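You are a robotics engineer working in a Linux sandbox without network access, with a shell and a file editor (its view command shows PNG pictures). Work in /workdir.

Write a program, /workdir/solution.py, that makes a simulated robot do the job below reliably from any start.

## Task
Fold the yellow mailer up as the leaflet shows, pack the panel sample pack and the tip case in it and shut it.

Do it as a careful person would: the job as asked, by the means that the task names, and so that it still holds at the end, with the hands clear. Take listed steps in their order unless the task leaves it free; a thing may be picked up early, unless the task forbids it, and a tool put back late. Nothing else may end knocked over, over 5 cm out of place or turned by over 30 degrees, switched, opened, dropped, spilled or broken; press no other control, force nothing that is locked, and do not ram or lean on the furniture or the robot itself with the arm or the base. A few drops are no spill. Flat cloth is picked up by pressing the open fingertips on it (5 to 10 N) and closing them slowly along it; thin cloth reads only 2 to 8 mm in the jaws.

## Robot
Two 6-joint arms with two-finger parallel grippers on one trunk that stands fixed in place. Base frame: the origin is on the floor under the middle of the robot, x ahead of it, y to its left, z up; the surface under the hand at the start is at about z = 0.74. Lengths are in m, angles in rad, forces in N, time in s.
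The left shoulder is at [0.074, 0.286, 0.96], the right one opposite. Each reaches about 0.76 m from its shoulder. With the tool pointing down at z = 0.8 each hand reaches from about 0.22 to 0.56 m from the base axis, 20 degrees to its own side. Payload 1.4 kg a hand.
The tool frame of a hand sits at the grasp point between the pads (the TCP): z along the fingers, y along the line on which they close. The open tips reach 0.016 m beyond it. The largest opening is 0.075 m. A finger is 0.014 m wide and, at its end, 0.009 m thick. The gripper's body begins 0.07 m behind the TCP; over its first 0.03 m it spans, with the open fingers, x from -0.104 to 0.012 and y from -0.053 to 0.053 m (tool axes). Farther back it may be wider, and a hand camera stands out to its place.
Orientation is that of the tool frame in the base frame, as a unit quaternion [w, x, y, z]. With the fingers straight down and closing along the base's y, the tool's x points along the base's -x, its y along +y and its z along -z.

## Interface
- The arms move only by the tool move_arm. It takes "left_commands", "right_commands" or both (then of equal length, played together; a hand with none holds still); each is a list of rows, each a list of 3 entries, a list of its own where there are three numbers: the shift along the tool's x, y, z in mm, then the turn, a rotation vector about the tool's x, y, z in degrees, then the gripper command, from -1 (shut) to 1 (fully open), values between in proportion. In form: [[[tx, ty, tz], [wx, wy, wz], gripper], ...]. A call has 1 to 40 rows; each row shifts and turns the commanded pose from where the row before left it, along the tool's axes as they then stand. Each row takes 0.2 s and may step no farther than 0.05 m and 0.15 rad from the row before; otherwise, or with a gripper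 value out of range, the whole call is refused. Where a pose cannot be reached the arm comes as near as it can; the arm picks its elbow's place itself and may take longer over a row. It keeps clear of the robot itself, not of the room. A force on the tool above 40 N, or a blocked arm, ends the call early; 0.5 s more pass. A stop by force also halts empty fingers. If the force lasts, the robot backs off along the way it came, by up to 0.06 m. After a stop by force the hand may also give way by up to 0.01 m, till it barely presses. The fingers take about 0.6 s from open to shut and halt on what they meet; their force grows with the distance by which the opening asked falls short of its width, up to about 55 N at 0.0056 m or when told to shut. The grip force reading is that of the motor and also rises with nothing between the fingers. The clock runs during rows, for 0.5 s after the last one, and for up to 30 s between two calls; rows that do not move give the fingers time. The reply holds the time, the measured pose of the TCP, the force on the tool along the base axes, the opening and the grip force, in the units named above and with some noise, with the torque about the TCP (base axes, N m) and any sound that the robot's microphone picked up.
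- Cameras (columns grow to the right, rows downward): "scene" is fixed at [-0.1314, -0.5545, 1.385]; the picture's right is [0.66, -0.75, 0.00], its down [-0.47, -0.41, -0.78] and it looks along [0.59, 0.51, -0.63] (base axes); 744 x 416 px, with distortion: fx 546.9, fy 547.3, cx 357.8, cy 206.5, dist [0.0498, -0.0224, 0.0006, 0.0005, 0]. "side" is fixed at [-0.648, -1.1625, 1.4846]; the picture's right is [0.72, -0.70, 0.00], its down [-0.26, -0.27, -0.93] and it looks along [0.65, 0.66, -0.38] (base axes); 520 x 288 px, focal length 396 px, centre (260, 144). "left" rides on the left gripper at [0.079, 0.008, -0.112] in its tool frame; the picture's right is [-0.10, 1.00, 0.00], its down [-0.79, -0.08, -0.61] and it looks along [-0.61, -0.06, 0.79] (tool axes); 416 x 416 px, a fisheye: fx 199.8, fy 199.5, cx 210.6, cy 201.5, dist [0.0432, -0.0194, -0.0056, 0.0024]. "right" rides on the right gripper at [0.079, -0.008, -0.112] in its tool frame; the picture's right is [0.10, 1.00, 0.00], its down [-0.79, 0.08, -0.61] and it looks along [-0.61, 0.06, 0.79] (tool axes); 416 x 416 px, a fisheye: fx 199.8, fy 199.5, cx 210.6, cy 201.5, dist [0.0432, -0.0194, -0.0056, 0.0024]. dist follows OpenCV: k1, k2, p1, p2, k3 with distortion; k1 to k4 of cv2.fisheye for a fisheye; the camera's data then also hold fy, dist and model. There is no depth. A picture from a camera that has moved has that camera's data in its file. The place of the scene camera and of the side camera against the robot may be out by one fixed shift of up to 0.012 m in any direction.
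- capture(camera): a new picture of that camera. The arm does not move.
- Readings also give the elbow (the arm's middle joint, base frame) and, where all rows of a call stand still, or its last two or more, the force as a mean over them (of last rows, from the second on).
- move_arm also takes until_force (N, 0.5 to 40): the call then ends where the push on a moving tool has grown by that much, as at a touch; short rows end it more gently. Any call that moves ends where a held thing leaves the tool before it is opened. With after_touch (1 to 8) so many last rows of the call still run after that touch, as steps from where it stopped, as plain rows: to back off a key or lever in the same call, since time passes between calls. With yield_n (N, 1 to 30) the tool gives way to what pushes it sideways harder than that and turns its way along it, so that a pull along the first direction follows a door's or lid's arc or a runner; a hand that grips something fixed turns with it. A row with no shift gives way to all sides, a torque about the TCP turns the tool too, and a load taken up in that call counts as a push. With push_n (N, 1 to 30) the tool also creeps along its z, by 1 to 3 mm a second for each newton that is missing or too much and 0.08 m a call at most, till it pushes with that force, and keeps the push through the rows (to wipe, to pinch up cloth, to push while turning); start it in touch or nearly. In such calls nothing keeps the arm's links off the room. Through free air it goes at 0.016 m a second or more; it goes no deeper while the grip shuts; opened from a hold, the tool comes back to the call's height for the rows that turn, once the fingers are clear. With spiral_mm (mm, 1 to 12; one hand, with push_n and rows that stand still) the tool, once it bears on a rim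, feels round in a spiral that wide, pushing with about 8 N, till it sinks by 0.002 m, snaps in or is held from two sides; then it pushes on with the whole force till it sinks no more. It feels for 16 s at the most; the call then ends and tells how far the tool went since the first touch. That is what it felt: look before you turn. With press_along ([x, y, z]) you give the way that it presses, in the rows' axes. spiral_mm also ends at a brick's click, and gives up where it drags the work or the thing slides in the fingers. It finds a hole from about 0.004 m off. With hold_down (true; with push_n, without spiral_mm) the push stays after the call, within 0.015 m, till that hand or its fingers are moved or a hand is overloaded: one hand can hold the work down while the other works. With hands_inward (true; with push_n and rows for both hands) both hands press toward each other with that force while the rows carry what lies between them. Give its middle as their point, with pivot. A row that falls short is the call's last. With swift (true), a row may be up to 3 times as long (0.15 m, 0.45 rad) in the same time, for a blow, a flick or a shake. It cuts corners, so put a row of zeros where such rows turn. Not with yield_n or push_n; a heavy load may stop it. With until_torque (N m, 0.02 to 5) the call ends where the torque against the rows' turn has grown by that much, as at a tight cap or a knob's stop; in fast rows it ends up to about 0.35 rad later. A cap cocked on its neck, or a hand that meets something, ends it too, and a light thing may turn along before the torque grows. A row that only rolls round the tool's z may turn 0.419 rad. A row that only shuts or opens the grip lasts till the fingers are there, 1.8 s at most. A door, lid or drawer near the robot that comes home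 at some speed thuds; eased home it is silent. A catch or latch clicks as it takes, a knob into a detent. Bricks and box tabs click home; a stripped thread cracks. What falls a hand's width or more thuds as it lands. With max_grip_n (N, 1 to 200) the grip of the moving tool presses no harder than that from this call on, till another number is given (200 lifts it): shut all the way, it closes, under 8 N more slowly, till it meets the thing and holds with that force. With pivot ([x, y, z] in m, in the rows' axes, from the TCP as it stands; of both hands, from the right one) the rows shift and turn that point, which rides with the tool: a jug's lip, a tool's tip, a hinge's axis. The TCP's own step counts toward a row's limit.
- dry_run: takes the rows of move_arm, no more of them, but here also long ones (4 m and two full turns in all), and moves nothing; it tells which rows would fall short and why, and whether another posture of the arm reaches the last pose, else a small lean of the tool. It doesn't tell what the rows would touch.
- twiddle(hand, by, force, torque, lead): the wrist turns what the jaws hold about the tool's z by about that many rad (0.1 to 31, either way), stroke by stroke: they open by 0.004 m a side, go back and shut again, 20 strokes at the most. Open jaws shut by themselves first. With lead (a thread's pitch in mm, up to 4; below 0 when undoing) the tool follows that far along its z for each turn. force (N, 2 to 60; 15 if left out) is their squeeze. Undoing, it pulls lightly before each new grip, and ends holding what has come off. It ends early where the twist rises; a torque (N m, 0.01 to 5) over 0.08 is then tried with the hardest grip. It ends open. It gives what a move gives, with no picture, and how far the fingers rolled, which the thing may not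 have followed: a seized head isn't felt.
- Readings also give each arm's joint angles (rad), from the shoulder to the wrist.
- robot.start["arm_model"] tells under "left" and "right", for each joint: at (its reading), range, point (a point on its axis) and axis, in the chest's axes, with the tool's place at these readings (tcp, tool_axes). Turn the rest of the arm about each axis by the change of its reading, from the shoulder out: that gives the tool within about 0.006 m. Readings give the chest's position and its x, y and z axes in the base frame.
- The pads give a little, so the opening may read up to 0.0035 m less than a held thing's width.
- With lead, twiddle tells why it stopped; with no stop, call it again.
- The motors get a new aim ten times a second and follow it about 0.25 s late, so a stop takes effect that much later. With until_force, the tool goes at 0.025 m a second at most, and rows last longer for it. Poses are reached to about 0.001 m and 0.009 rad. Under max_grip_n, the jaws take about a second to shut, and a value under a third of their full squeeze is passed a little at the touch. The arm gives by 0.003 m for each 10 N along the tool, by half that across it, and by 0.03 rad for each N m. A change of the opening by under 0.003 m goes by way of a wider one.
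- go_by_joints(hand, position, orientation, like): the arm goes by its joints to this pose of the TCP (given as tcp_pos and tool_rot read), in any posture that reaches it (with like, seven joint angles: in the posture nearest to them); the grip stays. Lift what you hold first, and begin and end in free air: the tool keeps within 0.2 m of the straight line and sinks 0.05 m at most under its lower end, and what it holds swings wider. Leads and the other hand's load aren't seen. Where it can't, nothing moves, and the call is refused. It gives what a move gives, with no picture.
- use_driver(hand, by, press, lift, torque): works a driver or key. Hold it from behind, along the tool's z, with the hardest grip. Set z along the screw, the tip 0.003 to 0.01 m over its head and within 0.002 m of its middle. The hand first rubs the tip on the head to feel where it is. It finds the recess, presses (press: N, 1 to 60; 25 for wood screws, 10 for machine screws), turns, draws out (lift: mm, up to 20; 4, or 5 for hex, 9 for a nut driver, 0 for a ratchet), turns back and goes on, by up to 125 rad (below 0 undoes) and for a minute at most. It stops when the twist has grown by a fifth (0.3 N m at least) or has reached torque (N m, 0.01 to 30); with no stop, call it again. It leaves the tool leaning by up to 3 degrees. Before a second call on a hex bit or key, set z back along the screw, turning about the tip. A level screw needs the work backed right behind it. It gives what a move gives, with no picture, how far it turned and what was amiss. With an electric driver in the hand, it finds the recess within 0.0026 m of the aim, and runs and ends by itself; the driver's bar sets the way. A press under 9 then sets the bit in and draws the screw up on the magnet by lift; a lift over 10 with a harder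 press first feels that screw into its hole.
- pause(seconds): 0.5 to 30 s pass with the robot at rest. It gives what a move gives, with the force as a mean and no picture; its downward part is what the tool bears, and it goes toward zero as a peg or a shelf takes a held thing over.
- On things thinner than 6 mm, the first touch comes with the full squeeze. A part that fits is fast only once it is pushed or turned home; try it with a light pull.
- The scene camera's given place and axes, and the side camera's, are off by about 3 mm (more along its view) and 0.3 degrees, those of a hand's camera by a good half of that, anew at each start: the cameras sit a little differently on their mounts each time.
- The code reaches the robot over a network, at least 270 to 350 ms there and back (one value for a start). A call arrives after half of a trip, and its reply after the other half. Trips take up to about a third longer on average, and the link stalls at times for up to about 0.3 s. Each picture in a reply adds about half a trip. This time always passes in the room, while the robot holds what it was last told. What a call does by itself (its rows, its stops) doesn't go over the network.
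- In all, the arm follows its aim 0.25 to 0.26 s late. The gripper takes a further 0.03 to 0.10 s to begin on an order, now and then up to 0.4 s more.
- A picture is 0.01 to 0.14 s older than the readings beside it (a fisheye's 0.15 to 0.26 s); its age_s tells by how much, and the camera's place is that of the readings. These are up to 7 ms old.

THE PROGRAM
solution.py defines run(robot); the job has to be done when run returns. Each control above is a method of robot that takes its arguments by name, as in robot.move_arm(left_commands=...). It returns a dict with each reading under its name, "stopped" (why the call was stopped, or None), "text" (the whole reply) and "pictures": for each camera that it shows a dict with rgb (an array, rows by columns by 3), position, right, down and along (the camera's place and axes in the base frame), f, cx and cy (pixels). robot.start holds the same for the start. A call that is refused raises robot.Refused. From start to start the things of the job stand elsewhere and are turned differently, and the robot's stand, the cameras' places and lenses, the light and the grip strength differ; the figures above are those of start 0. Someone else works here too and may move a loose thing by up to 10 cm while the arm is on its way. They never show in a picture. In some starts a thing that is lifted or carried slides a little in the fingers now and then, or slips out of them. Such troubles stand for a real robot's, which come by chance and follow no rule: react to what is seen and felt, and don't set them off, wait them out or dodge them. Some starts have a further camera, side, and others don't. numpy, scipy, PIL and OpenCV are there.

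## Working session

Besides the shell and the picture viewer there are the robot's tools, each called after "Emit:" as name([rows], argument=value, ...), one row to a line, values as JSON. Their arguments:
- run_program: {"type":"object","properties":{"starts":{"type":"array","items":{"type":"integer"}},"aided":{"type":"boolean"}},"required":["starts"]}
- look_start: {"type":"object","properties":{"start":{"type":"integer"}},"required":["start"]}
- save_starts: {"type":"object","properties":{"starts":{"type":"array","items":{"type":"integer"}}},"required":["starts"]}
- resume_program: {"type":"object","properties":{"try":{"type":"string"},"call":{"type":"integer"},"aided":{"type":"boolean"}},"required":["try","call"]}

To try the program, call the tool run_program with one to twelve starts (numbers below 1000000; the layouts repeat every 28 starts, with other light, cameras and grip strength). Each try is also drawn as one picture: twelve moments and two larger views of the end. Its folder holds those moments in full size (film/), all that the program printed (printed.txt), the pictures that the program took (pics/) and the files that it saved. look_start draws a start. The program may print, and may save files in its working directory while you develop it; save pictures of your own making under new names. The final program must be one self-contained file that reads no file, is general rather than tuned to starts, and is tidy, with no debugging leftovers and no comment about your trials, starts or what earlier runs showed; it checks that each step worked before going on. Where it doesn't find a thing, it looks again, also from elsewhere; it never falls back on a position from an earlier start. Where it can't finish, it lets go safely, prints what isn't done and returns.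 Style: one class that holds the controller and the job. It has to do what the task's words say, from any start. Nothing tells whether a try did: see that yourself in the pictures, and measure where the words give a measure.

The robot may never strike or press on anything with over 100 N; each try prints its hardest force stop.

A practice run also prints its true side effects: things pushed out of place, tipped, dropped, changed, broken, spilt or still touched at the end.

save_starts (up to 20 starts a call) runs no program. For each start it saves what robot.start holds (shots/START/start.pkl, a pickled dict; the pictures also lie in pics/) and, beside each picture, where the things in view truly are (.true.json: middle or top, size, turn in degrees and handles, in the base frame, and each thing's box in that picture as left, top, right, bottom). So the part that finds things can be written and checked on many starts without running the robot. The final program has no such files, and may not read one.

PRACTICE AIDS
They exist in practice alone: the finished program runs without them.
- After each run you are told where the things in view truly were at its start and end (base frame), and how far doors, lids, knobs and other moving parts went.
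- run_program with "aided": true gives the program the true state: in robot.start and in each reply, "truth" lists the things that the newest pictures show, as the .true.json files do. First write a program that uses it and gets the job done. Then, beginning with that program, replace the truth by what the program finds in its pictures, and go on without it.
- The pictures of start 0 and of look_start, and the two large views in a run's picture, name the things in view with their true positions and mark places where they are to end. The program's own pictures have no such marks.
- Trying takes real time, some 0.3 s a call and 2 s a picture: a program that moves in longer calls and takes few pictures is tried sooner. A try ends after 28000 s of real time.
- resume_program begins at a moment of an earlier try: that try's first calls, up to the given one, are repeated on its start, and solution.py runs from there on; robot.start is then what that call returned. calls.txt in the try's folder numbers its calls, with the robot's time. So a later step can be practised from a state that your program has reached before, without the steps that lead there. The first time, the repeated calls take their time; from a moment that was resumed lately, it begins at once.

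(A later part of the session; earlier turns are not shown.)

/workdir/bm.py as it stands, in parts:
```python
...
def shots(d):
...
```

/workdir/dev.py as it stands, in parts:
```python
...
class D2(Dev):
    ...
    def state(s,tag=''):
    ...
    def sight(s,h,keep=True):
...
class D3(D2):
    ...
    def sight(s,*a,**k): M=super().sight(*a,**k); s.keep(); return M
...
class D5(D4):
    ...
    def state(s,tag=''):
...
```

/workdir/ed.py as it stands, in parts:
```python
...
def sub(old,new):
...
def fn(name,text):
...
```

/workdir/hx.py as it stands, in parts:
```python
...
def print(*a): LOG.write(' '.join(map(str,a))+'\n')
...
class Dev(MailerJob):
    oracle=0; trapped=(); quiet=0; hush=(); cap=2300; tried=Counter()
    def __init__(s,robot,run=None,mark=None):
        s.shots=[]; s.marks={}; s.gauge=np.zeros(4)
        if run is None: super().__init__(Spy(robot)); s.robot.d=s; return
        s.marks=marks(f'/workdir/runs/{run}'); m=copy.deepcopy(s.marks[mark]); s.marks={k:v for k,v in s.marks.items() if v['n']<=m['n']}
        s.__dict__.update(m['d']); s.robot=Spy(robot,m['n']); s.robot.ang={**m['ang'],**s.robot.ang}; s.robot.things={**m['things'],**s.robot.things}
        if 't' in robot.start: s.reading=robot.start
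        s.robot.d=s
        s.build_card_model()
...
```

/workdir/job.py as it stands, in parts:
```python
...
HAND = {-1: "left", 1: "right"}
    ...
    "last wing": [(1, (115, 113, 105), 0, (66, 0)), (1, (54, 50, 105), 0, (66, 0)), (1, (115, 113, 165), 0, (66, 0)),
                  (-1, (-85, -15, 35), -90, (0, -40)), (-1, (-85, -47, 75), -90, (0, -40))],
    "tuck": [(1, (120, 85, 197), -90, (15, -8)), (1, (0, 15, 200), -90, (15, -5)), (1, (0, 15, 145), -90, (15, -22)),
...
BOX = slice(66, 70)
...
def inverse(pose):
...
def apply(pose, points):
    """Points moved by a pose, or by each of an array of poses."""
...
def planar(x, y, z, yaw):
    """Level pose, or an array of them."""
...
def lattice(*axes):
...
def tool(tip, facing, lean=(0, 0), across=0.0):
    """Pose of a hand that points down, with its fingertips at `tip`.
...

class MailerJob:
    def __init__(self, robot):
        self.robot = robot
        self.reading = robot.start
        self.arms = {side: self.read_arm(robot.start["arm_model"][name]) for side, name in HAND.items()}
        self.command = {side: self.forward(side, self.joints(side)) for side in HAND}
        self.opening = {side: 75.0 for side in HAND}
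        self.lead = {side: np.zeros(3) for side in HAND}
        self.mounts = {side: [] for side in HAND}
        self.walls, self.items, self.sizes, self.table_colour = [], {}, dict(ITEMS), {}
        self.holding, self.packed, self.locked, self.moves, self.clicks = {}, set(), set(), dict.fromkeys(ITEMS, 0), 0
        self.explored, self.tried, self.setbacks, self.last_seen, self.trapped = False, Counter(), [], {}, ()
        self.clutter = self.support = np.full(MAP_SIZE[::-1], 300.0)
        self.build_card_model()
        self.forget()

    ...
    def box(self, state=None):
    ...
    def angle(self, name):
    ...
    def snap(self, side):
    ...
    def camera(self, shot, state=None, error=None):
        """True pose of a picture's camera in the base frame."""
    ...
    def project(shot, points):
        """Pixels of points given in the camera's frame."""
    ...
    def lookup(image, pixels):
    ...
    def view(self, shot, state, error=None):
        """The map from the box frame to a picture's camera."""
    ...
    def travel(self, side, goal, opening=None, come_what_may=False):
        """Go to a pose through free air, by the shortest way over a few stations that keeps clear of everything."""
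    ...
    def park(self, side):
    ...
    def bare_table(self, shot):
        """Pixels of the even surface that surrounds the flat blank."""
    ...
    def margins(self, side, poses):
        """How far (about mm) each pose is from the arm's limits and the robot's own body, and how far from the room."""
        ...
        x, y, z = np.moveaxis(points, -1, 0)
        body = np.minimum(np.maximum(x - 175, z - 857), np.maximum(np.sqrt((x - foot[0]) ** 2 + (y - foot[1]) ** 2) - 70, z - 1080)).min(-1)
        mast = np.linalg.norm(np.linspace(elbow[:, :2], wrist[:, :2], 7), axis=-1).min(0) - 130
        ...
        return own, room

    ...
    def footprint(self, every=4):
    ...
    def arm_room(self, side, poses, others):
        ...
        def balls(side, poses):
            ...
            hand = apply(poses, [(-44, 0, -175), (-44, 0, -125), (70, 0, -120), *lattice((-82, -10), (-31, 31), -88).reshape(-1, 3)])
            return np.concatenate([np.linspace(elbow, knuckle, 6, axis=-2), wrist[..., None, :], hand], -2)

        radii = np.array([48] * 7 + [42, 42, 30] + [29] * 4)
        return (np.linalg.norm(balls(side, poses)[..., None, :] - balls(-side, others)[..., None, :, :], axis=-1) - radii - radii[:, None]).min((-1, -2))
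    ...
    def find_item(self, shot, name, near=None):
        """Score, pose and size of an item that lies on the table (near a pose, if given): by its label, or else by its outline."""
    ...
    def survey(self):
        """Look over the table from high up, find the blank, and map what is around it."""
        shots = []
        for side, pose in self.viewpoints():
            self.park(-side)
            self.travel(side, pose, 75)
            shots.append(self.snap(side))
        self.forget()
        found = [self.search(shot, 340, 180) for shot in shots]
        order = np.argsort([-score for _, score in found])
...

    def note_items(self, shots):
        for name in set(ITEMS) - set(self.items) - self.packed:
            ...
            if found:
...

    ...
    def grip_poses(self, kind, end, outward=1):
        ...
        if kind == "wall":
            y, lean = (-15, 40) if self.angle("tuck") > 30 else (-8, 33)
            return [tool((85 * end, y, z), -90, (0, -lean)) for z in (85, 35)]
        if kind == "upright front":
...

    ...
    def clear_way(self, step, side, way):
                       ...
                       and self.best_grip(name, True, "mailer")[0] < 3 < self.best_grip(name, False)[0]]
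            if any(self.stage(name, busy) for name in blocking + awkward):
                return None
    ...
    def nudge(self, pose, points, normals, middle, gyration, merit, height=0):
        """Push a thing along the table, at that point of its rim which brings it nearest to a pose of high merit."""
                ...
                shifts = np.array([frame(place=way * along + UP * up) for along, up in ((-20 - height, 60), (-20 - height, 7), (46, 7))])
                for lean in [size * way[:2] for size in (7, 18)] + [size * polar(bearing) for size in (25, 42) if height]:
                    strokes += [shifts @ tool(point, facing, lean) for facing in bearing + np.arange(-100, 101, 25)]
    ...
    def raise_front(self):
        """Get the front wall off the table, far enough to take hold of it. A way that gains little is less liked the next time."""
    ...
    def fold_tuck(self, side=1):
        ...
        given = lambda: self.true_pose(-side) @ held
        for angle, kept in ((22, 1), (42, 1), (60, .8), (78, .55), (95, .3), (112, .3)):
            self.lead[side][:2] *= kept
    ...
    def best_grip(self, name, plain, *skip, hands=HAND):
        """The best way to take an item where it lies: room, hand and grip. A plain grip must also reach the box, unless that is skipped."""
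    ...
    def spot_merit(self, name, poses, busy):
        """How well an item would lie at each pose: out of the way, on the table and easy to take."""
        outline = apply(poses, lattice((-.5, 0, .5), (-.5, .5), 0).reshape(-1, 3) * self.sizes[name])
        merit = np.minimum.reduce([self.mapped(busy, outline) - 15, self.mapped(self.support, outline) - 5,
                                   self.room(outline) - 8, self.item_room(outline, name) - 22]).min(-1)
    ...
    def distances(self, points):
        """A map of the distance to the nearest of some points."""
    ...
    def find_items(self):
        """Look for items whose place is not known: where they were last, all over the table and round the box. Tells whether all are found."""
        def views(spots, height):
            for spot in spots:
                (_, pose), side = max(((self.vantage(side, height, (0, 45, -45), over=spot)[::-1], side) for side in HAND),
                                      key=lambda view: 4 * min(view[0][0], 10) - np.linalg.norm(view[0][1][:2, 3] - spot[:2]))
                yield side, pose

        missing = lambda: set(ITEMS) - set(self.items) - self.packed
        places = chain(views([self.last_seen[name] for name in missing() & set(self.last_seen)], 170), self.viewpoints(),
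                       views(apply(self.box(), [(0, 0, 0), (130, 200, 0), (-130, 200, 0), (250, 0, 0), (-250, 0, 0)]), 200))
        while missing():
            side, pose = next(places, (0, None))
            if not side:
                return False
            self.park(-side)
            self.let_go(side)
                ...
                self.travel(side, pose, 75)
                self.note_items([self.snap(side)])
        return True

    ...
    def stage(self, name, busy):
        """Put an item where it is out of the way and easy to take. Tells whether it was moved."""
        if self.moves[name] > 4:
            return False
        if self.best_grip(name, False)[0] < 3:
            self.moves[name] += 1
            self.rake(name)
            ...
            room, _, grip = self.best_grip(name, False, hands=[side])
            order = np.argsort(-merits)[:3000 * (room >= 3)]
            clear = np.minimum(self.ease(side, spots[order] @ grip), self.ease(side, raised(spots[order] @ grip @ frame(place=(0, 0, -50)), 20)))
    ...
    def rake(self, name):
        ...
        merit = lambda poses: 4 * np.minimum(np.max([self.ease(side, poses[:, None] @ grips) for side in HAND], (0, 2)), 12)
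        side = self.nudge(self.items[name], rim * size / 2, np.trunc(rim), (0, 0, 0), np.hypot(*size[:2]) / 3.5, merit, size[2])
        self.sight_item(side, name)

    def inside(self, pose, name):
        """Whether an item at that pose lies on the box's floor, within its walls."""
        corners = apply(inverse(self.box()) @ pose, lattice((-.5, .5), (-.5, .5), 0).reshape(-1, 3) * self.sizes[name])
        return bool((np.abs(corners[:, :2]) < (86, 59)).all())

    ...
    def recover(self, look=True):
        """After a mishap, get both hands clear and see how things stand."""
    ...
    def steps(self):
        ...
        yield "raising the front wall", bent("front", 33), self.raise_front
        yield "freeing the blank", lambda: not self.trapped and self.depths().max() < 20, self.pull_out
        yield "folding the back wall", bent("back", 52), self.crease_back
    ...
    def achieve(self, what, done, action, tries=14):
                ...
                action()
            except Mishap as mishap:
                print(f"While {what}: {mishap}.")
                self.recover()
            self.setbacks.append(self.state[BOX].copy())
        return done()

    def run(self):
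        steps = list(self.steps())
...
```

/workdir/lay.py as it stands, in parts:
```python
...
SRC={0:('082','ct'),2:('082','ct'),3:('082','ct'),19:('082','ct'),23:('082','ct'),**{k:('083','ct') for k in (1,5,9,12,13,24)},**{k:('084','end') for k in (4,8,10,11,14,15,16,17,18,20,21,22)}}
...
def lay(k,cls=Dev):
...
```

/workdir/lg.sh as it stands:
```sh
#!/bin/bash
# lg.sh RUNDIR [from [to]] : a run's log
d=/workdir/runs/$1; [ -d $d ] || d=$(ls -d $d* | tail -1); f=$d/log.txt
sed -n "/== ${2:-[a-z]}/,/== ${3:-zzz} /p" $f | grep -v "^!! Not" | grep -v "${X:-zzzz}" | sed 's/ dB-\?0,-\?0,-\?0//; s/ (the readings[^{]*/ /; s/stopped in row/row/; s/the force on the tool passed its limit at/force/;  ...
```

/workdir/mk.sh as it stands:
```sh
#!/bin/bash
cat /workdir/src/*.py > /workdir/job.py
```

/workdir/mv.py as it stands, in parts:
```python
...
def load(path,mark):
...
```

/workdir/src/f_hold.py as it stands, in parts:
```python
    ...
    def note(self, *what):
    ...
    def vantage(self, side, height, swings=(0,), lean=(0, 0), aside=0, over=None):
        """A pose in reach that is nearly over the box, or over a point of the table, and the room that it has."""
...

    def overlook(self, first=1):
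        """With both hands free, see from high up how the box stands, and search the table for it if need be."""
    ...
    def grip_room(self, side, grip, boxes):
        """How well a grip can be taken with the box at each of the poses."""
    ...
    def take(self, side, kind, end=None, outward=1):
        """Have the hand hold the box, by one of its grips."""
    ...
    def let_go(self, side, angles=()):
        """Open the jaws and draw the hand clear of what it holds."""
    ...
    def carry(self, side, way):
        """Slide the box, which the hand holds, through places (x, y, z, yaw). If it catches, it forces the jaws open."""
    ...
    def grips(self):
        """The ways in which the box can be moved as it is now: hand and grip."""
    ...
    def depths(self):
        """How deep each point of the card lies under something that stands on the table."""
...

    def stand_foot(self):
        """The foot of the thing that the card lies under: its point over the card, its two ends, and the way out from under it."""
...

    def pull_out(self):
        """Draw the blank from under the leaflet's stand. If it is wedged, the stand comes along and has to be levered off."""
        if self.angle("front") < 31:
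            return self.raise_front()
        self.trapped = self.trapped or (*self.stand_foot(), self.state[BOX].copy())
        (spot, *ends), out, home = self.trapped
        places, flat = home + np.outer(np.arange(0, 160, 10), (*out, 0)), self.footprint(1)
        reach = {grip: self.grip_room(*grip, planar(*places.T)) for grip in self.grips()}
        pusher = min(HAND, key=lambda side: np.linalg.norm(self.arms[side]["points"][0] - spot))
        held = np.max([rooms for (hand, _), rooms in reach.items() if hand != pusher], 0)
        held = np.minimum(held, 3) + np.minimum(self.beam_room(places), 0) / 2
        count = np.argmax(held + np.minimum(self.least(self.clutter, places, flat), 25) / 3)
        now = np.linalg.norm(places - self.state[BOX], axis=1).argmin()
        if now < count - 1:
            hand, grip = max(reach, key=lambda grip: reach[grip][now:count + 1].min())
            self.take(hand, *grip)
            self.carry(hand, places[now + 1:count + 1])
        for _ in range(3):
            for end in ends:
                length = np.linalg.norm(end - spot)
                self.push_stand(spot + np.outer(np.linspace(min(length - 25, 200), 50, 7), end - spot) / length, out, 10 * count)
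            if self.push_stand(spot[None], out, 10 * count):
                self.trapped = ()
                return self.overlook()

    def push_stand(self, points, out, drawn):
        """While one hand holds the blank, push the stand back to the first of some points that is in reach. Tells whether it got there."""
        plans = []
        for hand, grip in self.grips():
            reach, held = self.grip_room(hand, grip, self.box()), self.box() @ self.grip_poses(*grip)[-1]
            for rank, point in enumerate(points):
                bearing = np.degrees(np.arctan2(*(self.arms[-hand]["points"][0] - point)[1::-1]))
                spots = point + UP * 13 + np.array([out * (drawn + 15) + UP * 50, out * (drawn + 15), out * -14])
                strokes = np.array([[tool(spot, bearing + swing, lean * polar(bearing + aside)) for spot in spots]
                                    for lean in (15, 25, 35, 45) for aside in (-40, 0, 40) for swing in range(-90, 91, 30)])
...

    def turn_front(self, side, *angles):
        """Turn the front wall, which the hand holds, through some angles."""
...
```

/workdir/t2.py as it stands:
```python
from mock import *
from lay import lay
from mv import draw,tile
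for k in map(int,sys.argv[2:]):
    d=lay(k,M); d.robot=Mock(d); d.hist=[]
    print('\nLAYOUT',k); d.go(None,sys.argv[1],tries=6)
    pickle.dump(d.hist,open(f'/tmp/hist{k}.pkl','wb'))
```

View /workdir/v/a.png

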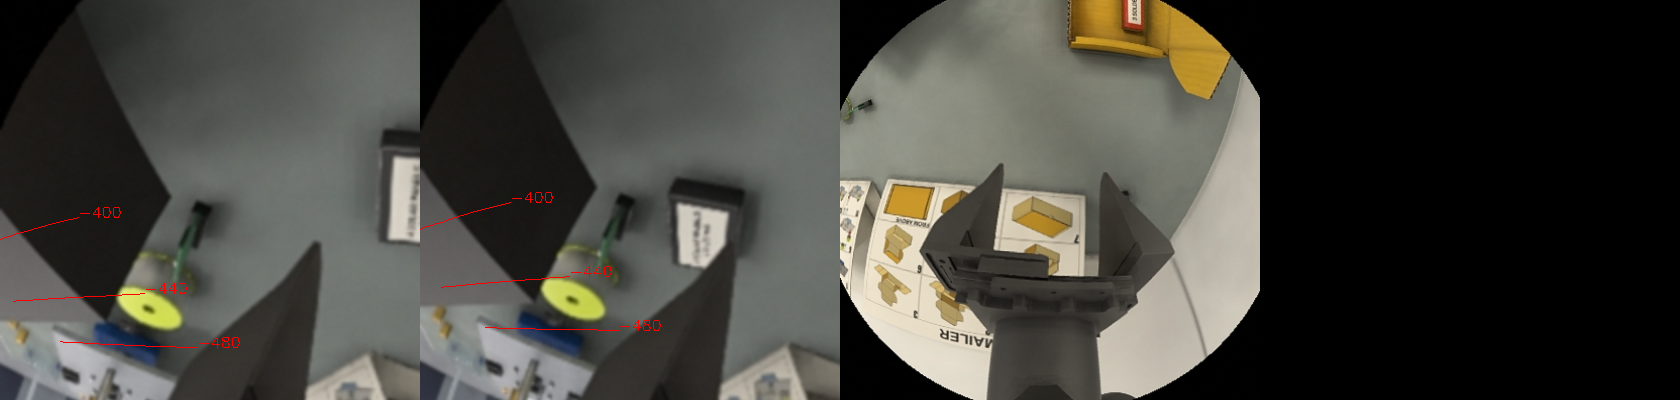

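```bash
cd /workdir && python3 dg.py last_wing,-1 2 18 19 22 | cut -c1-150; cat > e_.py <<'EOF'
from ed import *
sub('''body = np.minimum(np.maximum(x - 175, z - 857), np.maximum''','''beam = np.maximum.reduce([x - 175, np.abs(y) - 470, z - 857])
        body = np.minimum(beam, np.maximum''')
sub('''            y, lean = (-15, 40) if self.angle("tuck") > 30 else (-8, 33)
            return [tool((85 * end, y, z), -90, (0, -lean)) for z in (85, 35)]''','''            y, z, lean = (-15, 40, 47) if self.angle("tuck") > 30 else (-8, 35, 33)
            return [tool((85 * end, y, height), -90, (0, -lean)) for height in (85, z)]''')
sub('''(-1, (-85, -15, 35), -90, (0, -40)), (-1, (-85, -47, 75), -90, (0, -40))],''','''(-1, (-85, -15, 40), -90, (0, -47)), (-1, (-85, -51, 74), -90, (0, -47))],''')
sub('''(95, .3), (112, .3)):''','''(95, .3), (107, .3)):''')
sub('''lattice((-.5, 0, .5), (-.5, .5), 0).reshape(-1, 3) * self.sizes[name])
        merit =''','''lattice(np.linspace(-.5, .5, 6), (-.5, .5), 0).reshape(-1, 3) * self.sizes[name])
        merit =''')
fn('note_items','''
    def note_items(self, shots, least=.5):
        for name in set(ITEMS) - set(self.items) - self.packed:
            places = [None] + [self.box()] * bool(self.locked)
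            found = [sight for sight in (self.find_item(shot, name, near) for shot in shots for near in places) if sight and sight[0] > least]
            if found:
                _, self.items[name], self.sizes[name] = max(found, key=lambda sight: sight[0])
''')
sub('''        while missing():
            side, pose = next(places, (0, None))
            if not side:
                return False
''','''        shots = []
        while missing():
            side, pose = next(places, (0, None))
            if not side:
                self.note_items(shots)
                return not missing()
''')
sub('''                self.note_items([self.snap(side)])
''','''                shots.append(self.snap(side))
                self.note_items(shots[-1:], .62)
''')
sub('''        if self.moves[name] > 4:
            return False
        if self.best_grip(name, False)[0] < 3:
''','''        least = max(3 - 4 * self.tried[name], -9)
        if self.best_grip(name, False)[0] < least:
''')
sub('''[:3000 * (room >= 3)]''','''[:3000 * (room >= least)]''')
sub('''for name in blocking + awkward):''','''for name in blocking + awkward if self.moves[name] < 5):''')
sub('''        side = self.nudge(self.items[name], rim * size / 2, np.trunc(rim), (0, 0, 0), np.hypot(*size[:2]) / 3.5, merit, size[2])
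''','''        try:
            side = self.nudge(self.items[name], rim * size / 2, np.trunc(rim), (0, 0, 0), np.hypot(*size[:2]) / 3.5, merit, size[2])
        except Mishap:
            self.tried[name] += 1
            self.last_seen[name] = self.items.pop(name)[:3, 3]
            raise
''')
sub('''[size * way[:2] for size in (7, 18)] +''','''[size * way[:2] for size in (7, 18, 36)[:2 + (height > 0)]] +''')
EOF
python3 e_.py; python3 dg.py last_wing,-1 2 18 19 22 | cut -c1-150; W=170 ./lg.sh 092_start3 fb\  | head -20;  W=170 ./lg.sh 092_start4 fb\  | head -30
```

```text
2 last_wing,-1 room 57 n1190 [ 430 -140  -42] card90 0room:57 1room:60 2room:57
18 last_wing,-1 room 61 n1256 [ 400 -140  -58] card75 0wrist:63 2wrist:63 3j2:69 4j2:61
19 last_wing,-1 room 64 n1764 [410 -20 -66] card125 0j4:65 2elbow:64 3room:64 4plate:67
22 last_wing,-1 room 66 n1077 [ 400 -170  -50] card86 0wrist:66 2wrist:66 3room:66 4room:71
2 last_wing,-1 room 57 n1128 [ 430 -140  -42] card90 0room:57 1room:60 2room:57
18 last_wing,-1 room 60 n1126 [ 420 -110  -50] card97 0j2:60 2wrist:61 3room:63 4room:66
19 last_wing,-1 room 61 n1506 [440  -5 -66] card115 0j4:61 2j4:61 4room:68
22 last_wing,-1 room 60 n986 [ 400 -170  -50] card86 0wrist:66 2wrist:66 3room:66 4j2:60
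== fb call 103 t 236 w 365
astride w3.5 g1 #109 -60,-56,18 ln0,1 F-1,-1,2 dB1,-2,-1 tilt2 F=88 B=2
front w2.3 g59 #113 -60,-56,19 ln0,0 F-3,0,1 dB1,-2,-1 tilt2 
   see#120 watch [(997, 0.001)] F90/84 fe+0/7 [ 1. -7.  1.]
placed w2.3 g59 #120 -58,-53,20 ln0,-2 F0,3,3 dB4,6,1 tilt3 F=84 fe+=7
astride w3.5 g1 #130 -63,-61,17 ln1,1 F0,-3,1 dB1,-3,-0 tilt2 F=88 fe+=3
front w2.5 g59 #134 -62,-61,19 ln1,1 F-1,-2,1 dB1,-3,-0 tilt2 
  SHORT#137 right row 1: meet the other arm; short by 0.008 m and 0.0 {pull_out/push_stand [-97, 199, 66] bend2.08 own79 room124 arm45}
  SHORT#138 right row 1: meet the other arm; short by 0.019 m and 0.017 {pull_out/push_stand [-97, 199, 66] bend2.08 own79 room124 arm45}
!! the right arm fell short.
   see#140 watch  tuck-27/0 
== end call 150 t 336 w 487 rss 251
== fb call 130 t 279 w 443
  STOP#137 row 15 (left hand): the held thing left the tool {pull_out/grip_front [-51, -56, 20] bend1.50 own68 room153 arm332}
astride w3.6 g3 #137 -51,-56,20 ln-8,1 F1,0,1 dB1,-3,-0 F=89
front w2.7 g30 #141 -51,-56,19 ln-8,1 F1,1,0 dB1,-3,-0 
   see#147 watch  F91/85 
placed w2.7 g30 #147 -50,-55,22 ln-8,-3 F-1,3,2 dB-2,4,1 tilt2 F=85
astride w2.6 g7 #156 49,-55,17 ln8,0 F3,-4,1 dB-0,-3,0 tilt3 F=88 B=2
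front w2.1 g60 #160 51,-54,18 ln8,1 F1,-3,0 dB1,-3,0 tilt3 
   see#161 watch  F104/88 
pushed 9 given 45 merit 53 [-263.  193.   15.] w0.0 g45 #168 -263,193,15 ln-5,-44 F5,-6,12 dB-25,38,-1 tilt5 F=78
   see#171 watch  F103/86 
placed w3.0 g59 #171 52,-54,19 ln8,0 F-1,-1,1 dB-0,-2,1 tilt4 F=86
!! the mailer has moved.
== end call 183 t 418 w 655 rss 266
```

```bash
cd /workdir && cat > e_.py <<'EOF'
from ed import *
import re
s=open('src/f_hold.py').read()
a=s.index('    def stand_foot(self):'); b=s.index('    def turn_front(self')
sub(s[a:b],'''    def pull_out(self):
        """Draw the blank from under something that stands on it. If it is wedged so that the thing comes along, put both back."""
        def bare_strip():
            side, pose = self.view_of(spot, 215)
            self.park(-side)
            self.let_go(side)
            self.travel(side, pose, 75)
            shot = self.snap(side)
            return self.lookup(self.bare_table(shot), self.project(shot, apply(inverse(self.camera(shot)), strip))).mean()

        def slide(places):
            hand, grip = max(self.grips(), key=lambda grip: self.grip_room(*grip, planar(*places.T)).min())
            self.take(hand, *grip)
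            self.carry(hand, places[1:])

        if self.angle("front") < 31:
            return self.raise_front()
        flat, cells = apply(self.box(), self.footprint(1)), self.cells()
        spot = flat[self.depths() > 10].mean(0)
        out = (self.state[BOX][:3] - spot) * (1, 1, 0)
        places = self.state[BOX] + np.outer((0, 15, 30, 45), (*out / np.linalg.norm(out), 0))
        strip = cells[(np.abs(self.clutter - 12) < 9) & (np.linalg.norm(cells - spot, axis=-1) < 260) & (self.distances(flat) > 20)
                      & ((cells - spot) @ out > -.5 * np.linalg.norm(out) * np.linalg.norm(cells - spot, axis=-1))
                      & ((cells - spot) @ out < .5 * np.linalg.norm(out) * np.linalg.norm(cells - spot, axis=-1))]
        before = bare_strip()
        slide(places)
        after = bare_strip()
        self.note("strip %d %.2f %.2f" % (len(strip), before, after))
        if after < .5 * before:
            slide(places[::-1])
            raise Impasse("the blank is wedged under something that must stay in its place")
        self.freed = True

''')
sub('''lambda: not self.trapped and self.depths().max() < 20''','''lambda: self.freed or self.depths().max() < 32''')
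sub('''self.last_seen, self.trapped = False, Counter(), [], {}, ()''','''self.last_seen, self.freed = False, Counter(), [], {}, False''')
sub('''class MailerJob:''','''class Impasse(Exception):
    """Raised where the job cannot go on without harm."""


class MailerJob:''')
sub('''            except Mishap as mishap:
                print(f"While {what}: {mishap}.")
                self.recover()
''','''            except Mishap as mishap:
                print(f"While {what}: {mishap}.")
                self.recover()
            except Impasse as impasse:
                print(f"While {what}: {impasse}.")
                return False
''')
sub('''        def views(spots, height):
            for spot in spots:
                (_, pose), side = max(((self.vantage(side, height, (0, 45, -45), over=spot)[::-1], side) for side in HAND),
                                      key=lambda view: 4 * min(view[0][0], 10) - np.linalg.norm(view[0][1][:2, 3] - spot[:2]))
                yield side, pose

''','''        views = lambda spots, height: (self.view_of(spot, height) for spot in spots)
''')
sub('''    def overlook(self, first=1):''','''    def view_of(self, spot, height):
        """The hand that can best look at a point of the table, and its pose."""
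        views = [(side, *self.vantage(side, height, (0, 45, -45), over=spot)) for side in HAND]
        return max(views, key=lambda view: 4 * min(view[2], 10) - np.linalg.norm(view[1][:2, 3] - spot[:2]))[:2]

    def overlook(self, first=1):''')
sub('''            return np.concatenate([np.linspace(elbow, knuckle, 6, axis=-2), wrist[..., None, :], hand], -2)

        radii = np.array([48] * 7 + [42, 42, 30] + [29] * 4)''','''            upper = np.linspace(self.arms[side]["points"][1], elbow, 4, endpoint=False, axis=-2)
            return np.concatenate([upper, np.linspace(elbow, knuckle, 6, axis=-2), wrist[..., None, :], hand], -2)

        radii = np.array([48] * 11 + [42, 42, 30] + [29] * 4)''')
EOF
python3 e_.py; sed -i 's/oracle=0; trapped=();/oracle=0; freed=False;/' hx.py; python3 ed.py linkage | head -30; cat > q.py <<'EOF'
from lay import *
for k in sorted(SRC): print(k,round(lay(k).depths().max()),end=' ') if 0 else builtins.print(k,round(lay(k).depths().max()),end='; ')
for r in ('092_start5','092_start3','092_start4','092_start18','092_start19'): builtins.print(r,round(load('runs/'+r,'rfw').depths().max()))
d=lay(3); builtins.print(d.arms[1]['points'])
EOF
python3 q.py; for r in 2 18; do W=150 ./lg.sh 092_start$r | grep -B3 -A1 "STOP\|SHORT\|!!" | cut -c1-150 | head -48; echo; done
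```

```text
    def linkage(self, side, poses):
        """For any number of poses: the angles between the arm's links, and the places of its elbow and wrist."""
        arm = self.arms[side]
        foot, shoulder, elbow, knuckle, cross, flange = arm["points"]
        wrist = flange + arm["axes"][5] * ((cross - flange) @ arm["axes"][5])
        upper, fore, last = (np.linalg.norm(v) for v in (elbow - shoulder, knuckle - elbow, wrist - knuckle))
        wrist = poses[..., :3, :3] @ apply(inverse(arm["hand"]), wrist) + poses[..., :3, 3]
        bearing = np.arctan2(wrist[..., 1] - foot[1], wrist[..., 0] - foot[0])
        out = np.stack([np.cos(bearing), np.sin(bearing), 0 * bearing], -1)
        left, pointing = np.cross(UP, out), poses[..., :3, 2]
        pitch = np.arctan2((pointing * out).sum(-1), -pointing[..., 2]) - np.pi / 2
        shoulder = foot + out * np.linalg.norm((shoulder - foot)[:2]) + UP * (shoulder - foot)[2]
        far = ((wrist - shoulder) * out).sum(-1) - last * np.cos(pitch)
        high = (wrist - shoulder)[..., 2] - last * np.sin(pitch)
        span = np.hypot(far, high)
        bend = np.arccos(np.clip((span ** 2 - upper ** 2 - fore ** 2) / (2 * upper * fore), -1, 1))
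        rise = np.arctan2(high, far) + np.arctan2(fore * np.sin(bend), upper + fore * np.cos(bend))
        back = np.cross(left, pointing)
        roll = np.arctan2(-(poses[..., :3, 1] * back).sum(-1), (poses[..., :3, 0] * back).sum(-1))
        angles = [bearing, rise, bend - np.maximum(span - upper - fore, 0) / 60, pitch - rise + bend, np.arcsin((pointing * left).sum(-1)), roll]
        elbow = shoulder + upper * (out * np.cos(rise)[..., None] + UP * np.sin(rise)[..., None])
        return np.stack(angles, -1), elbow, wrist
0 -11; 1 5; 2 -18; 3 52; 4 57; 5 25; 6 -10; 8 -25; 9 14; 10 -57; 11 -18; 12 16; 13 -16; 14 -35; 15 53; 16 -7; 17 7; 18 5; 19 15; 20 -11; 21 -50; 22 14; 23 -15; 24 -36; 26 7; 092_start5 28
092_start3 52
092_start4 55
092_start18 -5
092_start19 10
[[  59.8 -299.   918.8]
 [  79.6 -302.1  959.7]
 [ 116.4 -307.8 1221.1]
 [ 365.5 -346.6 1228.5]
 [ 404.8 -352.7 1154.6]
 [ 366.  -346.5 1119.2]]
== rfw3 call 64 t 170 w 291
nudged w0.1 g38 #72 119,-75,2 ln-6,11 F2,-5,4 dB-14,30,1 
== rfw4 call 75 t 196 w 323
  STOP#86 row 1 (right hand): force 40 N {raise_front/lever_front [34, -84, 2] bend2.44 own16 room85 arm431}
!! row 1 (right hand): force 40 N 
== rfw5 call 92 t 233 w 365
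--
== fb call 141 t 324 w 463
== fbw call 141 t 324 w 463
stage tip case 35 [ 230. -480.] #141 
!! the tip case has moved.
== fbw2 call 148 t 343 w 491
stage sample pack 36 [ 215. -465.] #148 
!! the sample pack has moved.
== fbw3 call 155 t 369 w 520
--
stage sample pack 25 [425.  45.] #169 
picked w42.9 g27 #175 -247,47,6 ln0,0 F3,1,3 
down w42.9 g27 #180 -263,150,8 ln0,0 F0,-1,2 
  STOP#190 row 15 (right hand): the held thing left the tool {bring/grip_front [-50, -55, 18] bend2.31 own24 room63 arm349}
astride w3.3 g3 #190 -50,-55,18 ln-8,0 F-1,-2,0 dB1,0,0 tilt2 F=87
front w2.5 g56 #194 -50,-52,20 ln-8,0 F0,3,-1 dB1,1,0 tilt3 B=3
placed w2.5 g56 #198 -50,-54,20 ln-8,-1 F1,0,2 dB3,0,1 tilt3 
room book 6 [ 324. -215.  743.  -65.] #198 dB3,0,1 tilt3 
  SHORT#202 right row 10: meet the robot's body; short by 0.003 m and 0.052 {approach/travel [-22, -127, 102] bend2.21 own-7 room132 arm347}
  SHORT#203 right row 1: meet the robot's body; short by 0.005 m and 0.087 {approach/travel [-22, -122, 102] bend2.19 own-3 room134 arm345}
  SHORT#204 right row 2: meet the robot's body; short by 0.005 m and 0.087 {approach/travel [-17, -124, 101] bend2.19 own-5 room127 arm348}
  SHORT#205 right row 1: meet the robot's body; short by 0.004 m and 0.07 {approach/travel [-17, -124, 100] bend2.20 own-6 room127 arm349}
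  SHORT#206 right row 2: meet the robot's body; short by 0.003 m and 0.052 {approach/travel [-15, -125, 101] bend2.20 own-6 room127 arm349}
  SHORT#207 right row 1: meet the robot's body; short by 0.004 m and 0.087 {approach/travel [-15, -125, 101] bend2.20 own-6 room127 arm349}
  SHORT#208 right row 1: meet the robot's body; short by 0.004 m and 0.087 {approach/travel [-15, -125, 101] bend2.20 own-6 room127 arm349}
  SHORT#209 right row 1: meet the robot's body; short by 0.005 m and 0.087 {approach/travel [-15, -125, 101] bend2.20 own-6 room127 arm349}
  SHORT#210 right row 1: meet the robot's body; short by 0.005 m and 0.087 {approach/travel [-15, -125, 100] bend2.20 own-6 room127 arm350}
  SHORT#211 right row 1: meet the robot's body; short by 0.005 m and 0.087 {approach/travel [-15, -125, 100] bend2.20 own-6 room127 arm350}
  SHORT#212 right row 1: meet the robot's body; short by 0.005 m and 0.087 {approach/travel [-15, -125, 100] bend2.20 own-6 room127 arm350}
  SHORT#213 right row 1: meet the robot's body; short by 0.005 m and 0.087 {approach/travel [-15, -125, 100] bend2.20 own-6 room127 arm350}
  SHORT#214 right row 1: meet the robot's body; short by 0.005 m and 0.087 {approach/travel [-15, -125, 100] bend2.20 own-6 room127 arm350}
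  SHORT#215 right row 1: meet the robot's body; short by 0.005 m and 0.087 {approach/travel [-15, -125, 100] bend2.20 own-6 room127 arm350}
  SHORT#216 right row 1: meet the robot's body; short by 0.004 m and 0.087 {approach/travel [-15, -125, 100] bend2.20 own-6 room127 arm350}
  SHORT#217 right row 1: meet the robot's body; short by 0.005 m and 0.087 {approach/travel [-15, -125, 100] bend2.20 own-6 room127 arm350}
  SHORT#218 right row 1: meet the robot's body; short by 0.005 m and 0.087 {approach/travel [-15, -125, 100] bend2.20 own-6 room127 arm350}
!! the right arm fell short.
== fbw4 call 223 t 511 w 661
--
   see#236 watch  B-2/4 
placed w3.2 g16 #236 -49,-55,21 ln-8,-1 F2,-2,2 dB2,0,0 tilt5 
room book 8 [ 324. -207.  743.  -67.] #236 dB2,0,0 tilt5 
  SHORT#240 right row 12: meet the robot's body; short by 0.007 m and 0.122 {approach/travel [-13, -127, 101] bend2.20 own-5 room122 arm343}

down w45.1 g27 #131 322,-114,9 ln-14,9 F-2,0,7 
stage tip case 17 [440.  75.] #134 
picked w24.6 g26 #140 -147,233,7 ln45,-7 F-1,1,2 
  STOP#142 row 24 (right hand): the held thing left the tool {stage/travel [-214, 136, 61] bend0.85 own31 room38 arm145}
!! row 24 (right hand): the held thing left the tool.
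== fbw2 call 148 t 362 w 513
--
front ear+ w0.1 g40 #320 55,-29,23 ln43,17 F1,-4,0 dB-5,7,3 B=78 fe+=159
 end #325 fe+=93
== rrw call 325 t 791 w 1003
  STOP#331 row 1 (left hand): force 41 N {nudge/settle [-16, 53, 18] bend1.79 own86 room95 arm329}
!! row 1 (left hand): force 41 N 
   see#334 watch wrong0.12 [(-253, 0.852), (37, 0.552), (666, 0.12)]  [-13.  28.  -2.]
== rrw2 call 337 t 821 w 1051
nudged w0.1 g39 #345 -99,-29,13 ln24,-13 F-6,3,5 dB20,-25,-5 tilt14 B=74 fe-=100
!! the tip case is not where it was.
   see#349 watch wrong0.04 [(623, 0.296), (846, 0.043), (330, 1.147)]  [  0. -17.   3.]
--
e16 w32.3 g0 #739 -1,-25,83 ln26,-17 F-1,-3,1 dB-1,8,2 lid=79
pressed w61.4 g0 #744 -1,-42,56 ln26,-3 F1,-2,16 dB-1,8,2 lid=99 tuck=79
 end #748 lid=62
  SHORT#749 right 1 is at the shoulder); short by 0.014 m and 0.0 {recover/let_go [-2, 2, 250] bend0.80 own-9 room228 arm353}
  SHORT#750 right 1 is at the shoulder); short by 0.025 m and 0.0 {recover/let_go [-2, 2, 250] bend0.80 own-9 room228 arm353}
  SHORT#751 right 1 is at the shoulder); short by 0.022 m and 0.052 {recover/let_go [-2, -1, 261] bend0.81 own-8 room233 arm353}
== end call 754 t 1665 w 1857 rss 250
```

```bash
cd /workdir && ./mk.sh; wc -l job.py src/*; cat tt.sh; cat solution.py; cat mk.sh
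```

```text
  2321 job.py
   219 src/a_head.py
   106 src/b_kin.py
    78 src/c_card.py
   290 src/d_cam.py
   217 src/e_move.py
   327 src/e_plan.py
   413 src/f_hold.py
   393 src/f_zfold.py
   202 src/g_pack.py
    76 src/z_tail.py
  4642 total
#!/bin/bash
# tt.sh UNTIL layouts.. : mock runs on two cores
export MALLOC_TRIM_THRESHOLD_=1000000000 MALLOC_MMAP_THRESHOLD_=1000000000 OPENBLAS_NUM_THREADS=1
u=$1; shift; n=$(( ($#+1)/2 ))
if [ $# -gt 0 ]; then timeout 550 python3 t2.py $u ${@:1:$n} > /tmp/a.out 2>&1 &
timeout 550 python3 t2.py $u ${@:$((n+1))} > /tmp/b.out 2>&1; wait; fi
cat /tmp/a.out /tmp/b.out | grep -v "^While\|^Not done" | sed 's/!! Not done.*//; s/ fm:0.*//; s/While [^:]*://' | tr -d '\n' | sed "s/LAYOUT/\nL/g; s/  */ /g; s/\.\.*/./g; s/\['[^]]*\]//g; s/approach.travel/app/g; s/, /,/g" | cut -c1-${W:-600}; echo
import sys; sys.path.insert(0,'/workdir')
from hx import *
def run(robot):
    d=Dev(robot); d.hush=('swing106','swing112','swing134','swing140','swing144','swing92','swing55','swing30','swing6','shut','left','pinned','placed','raised','upright','picked','down','wall','astride'); d.go(tries=5,fb=1)
#!/bin/bash
cat /workdir/src/*.py > /workdir/job.py
```

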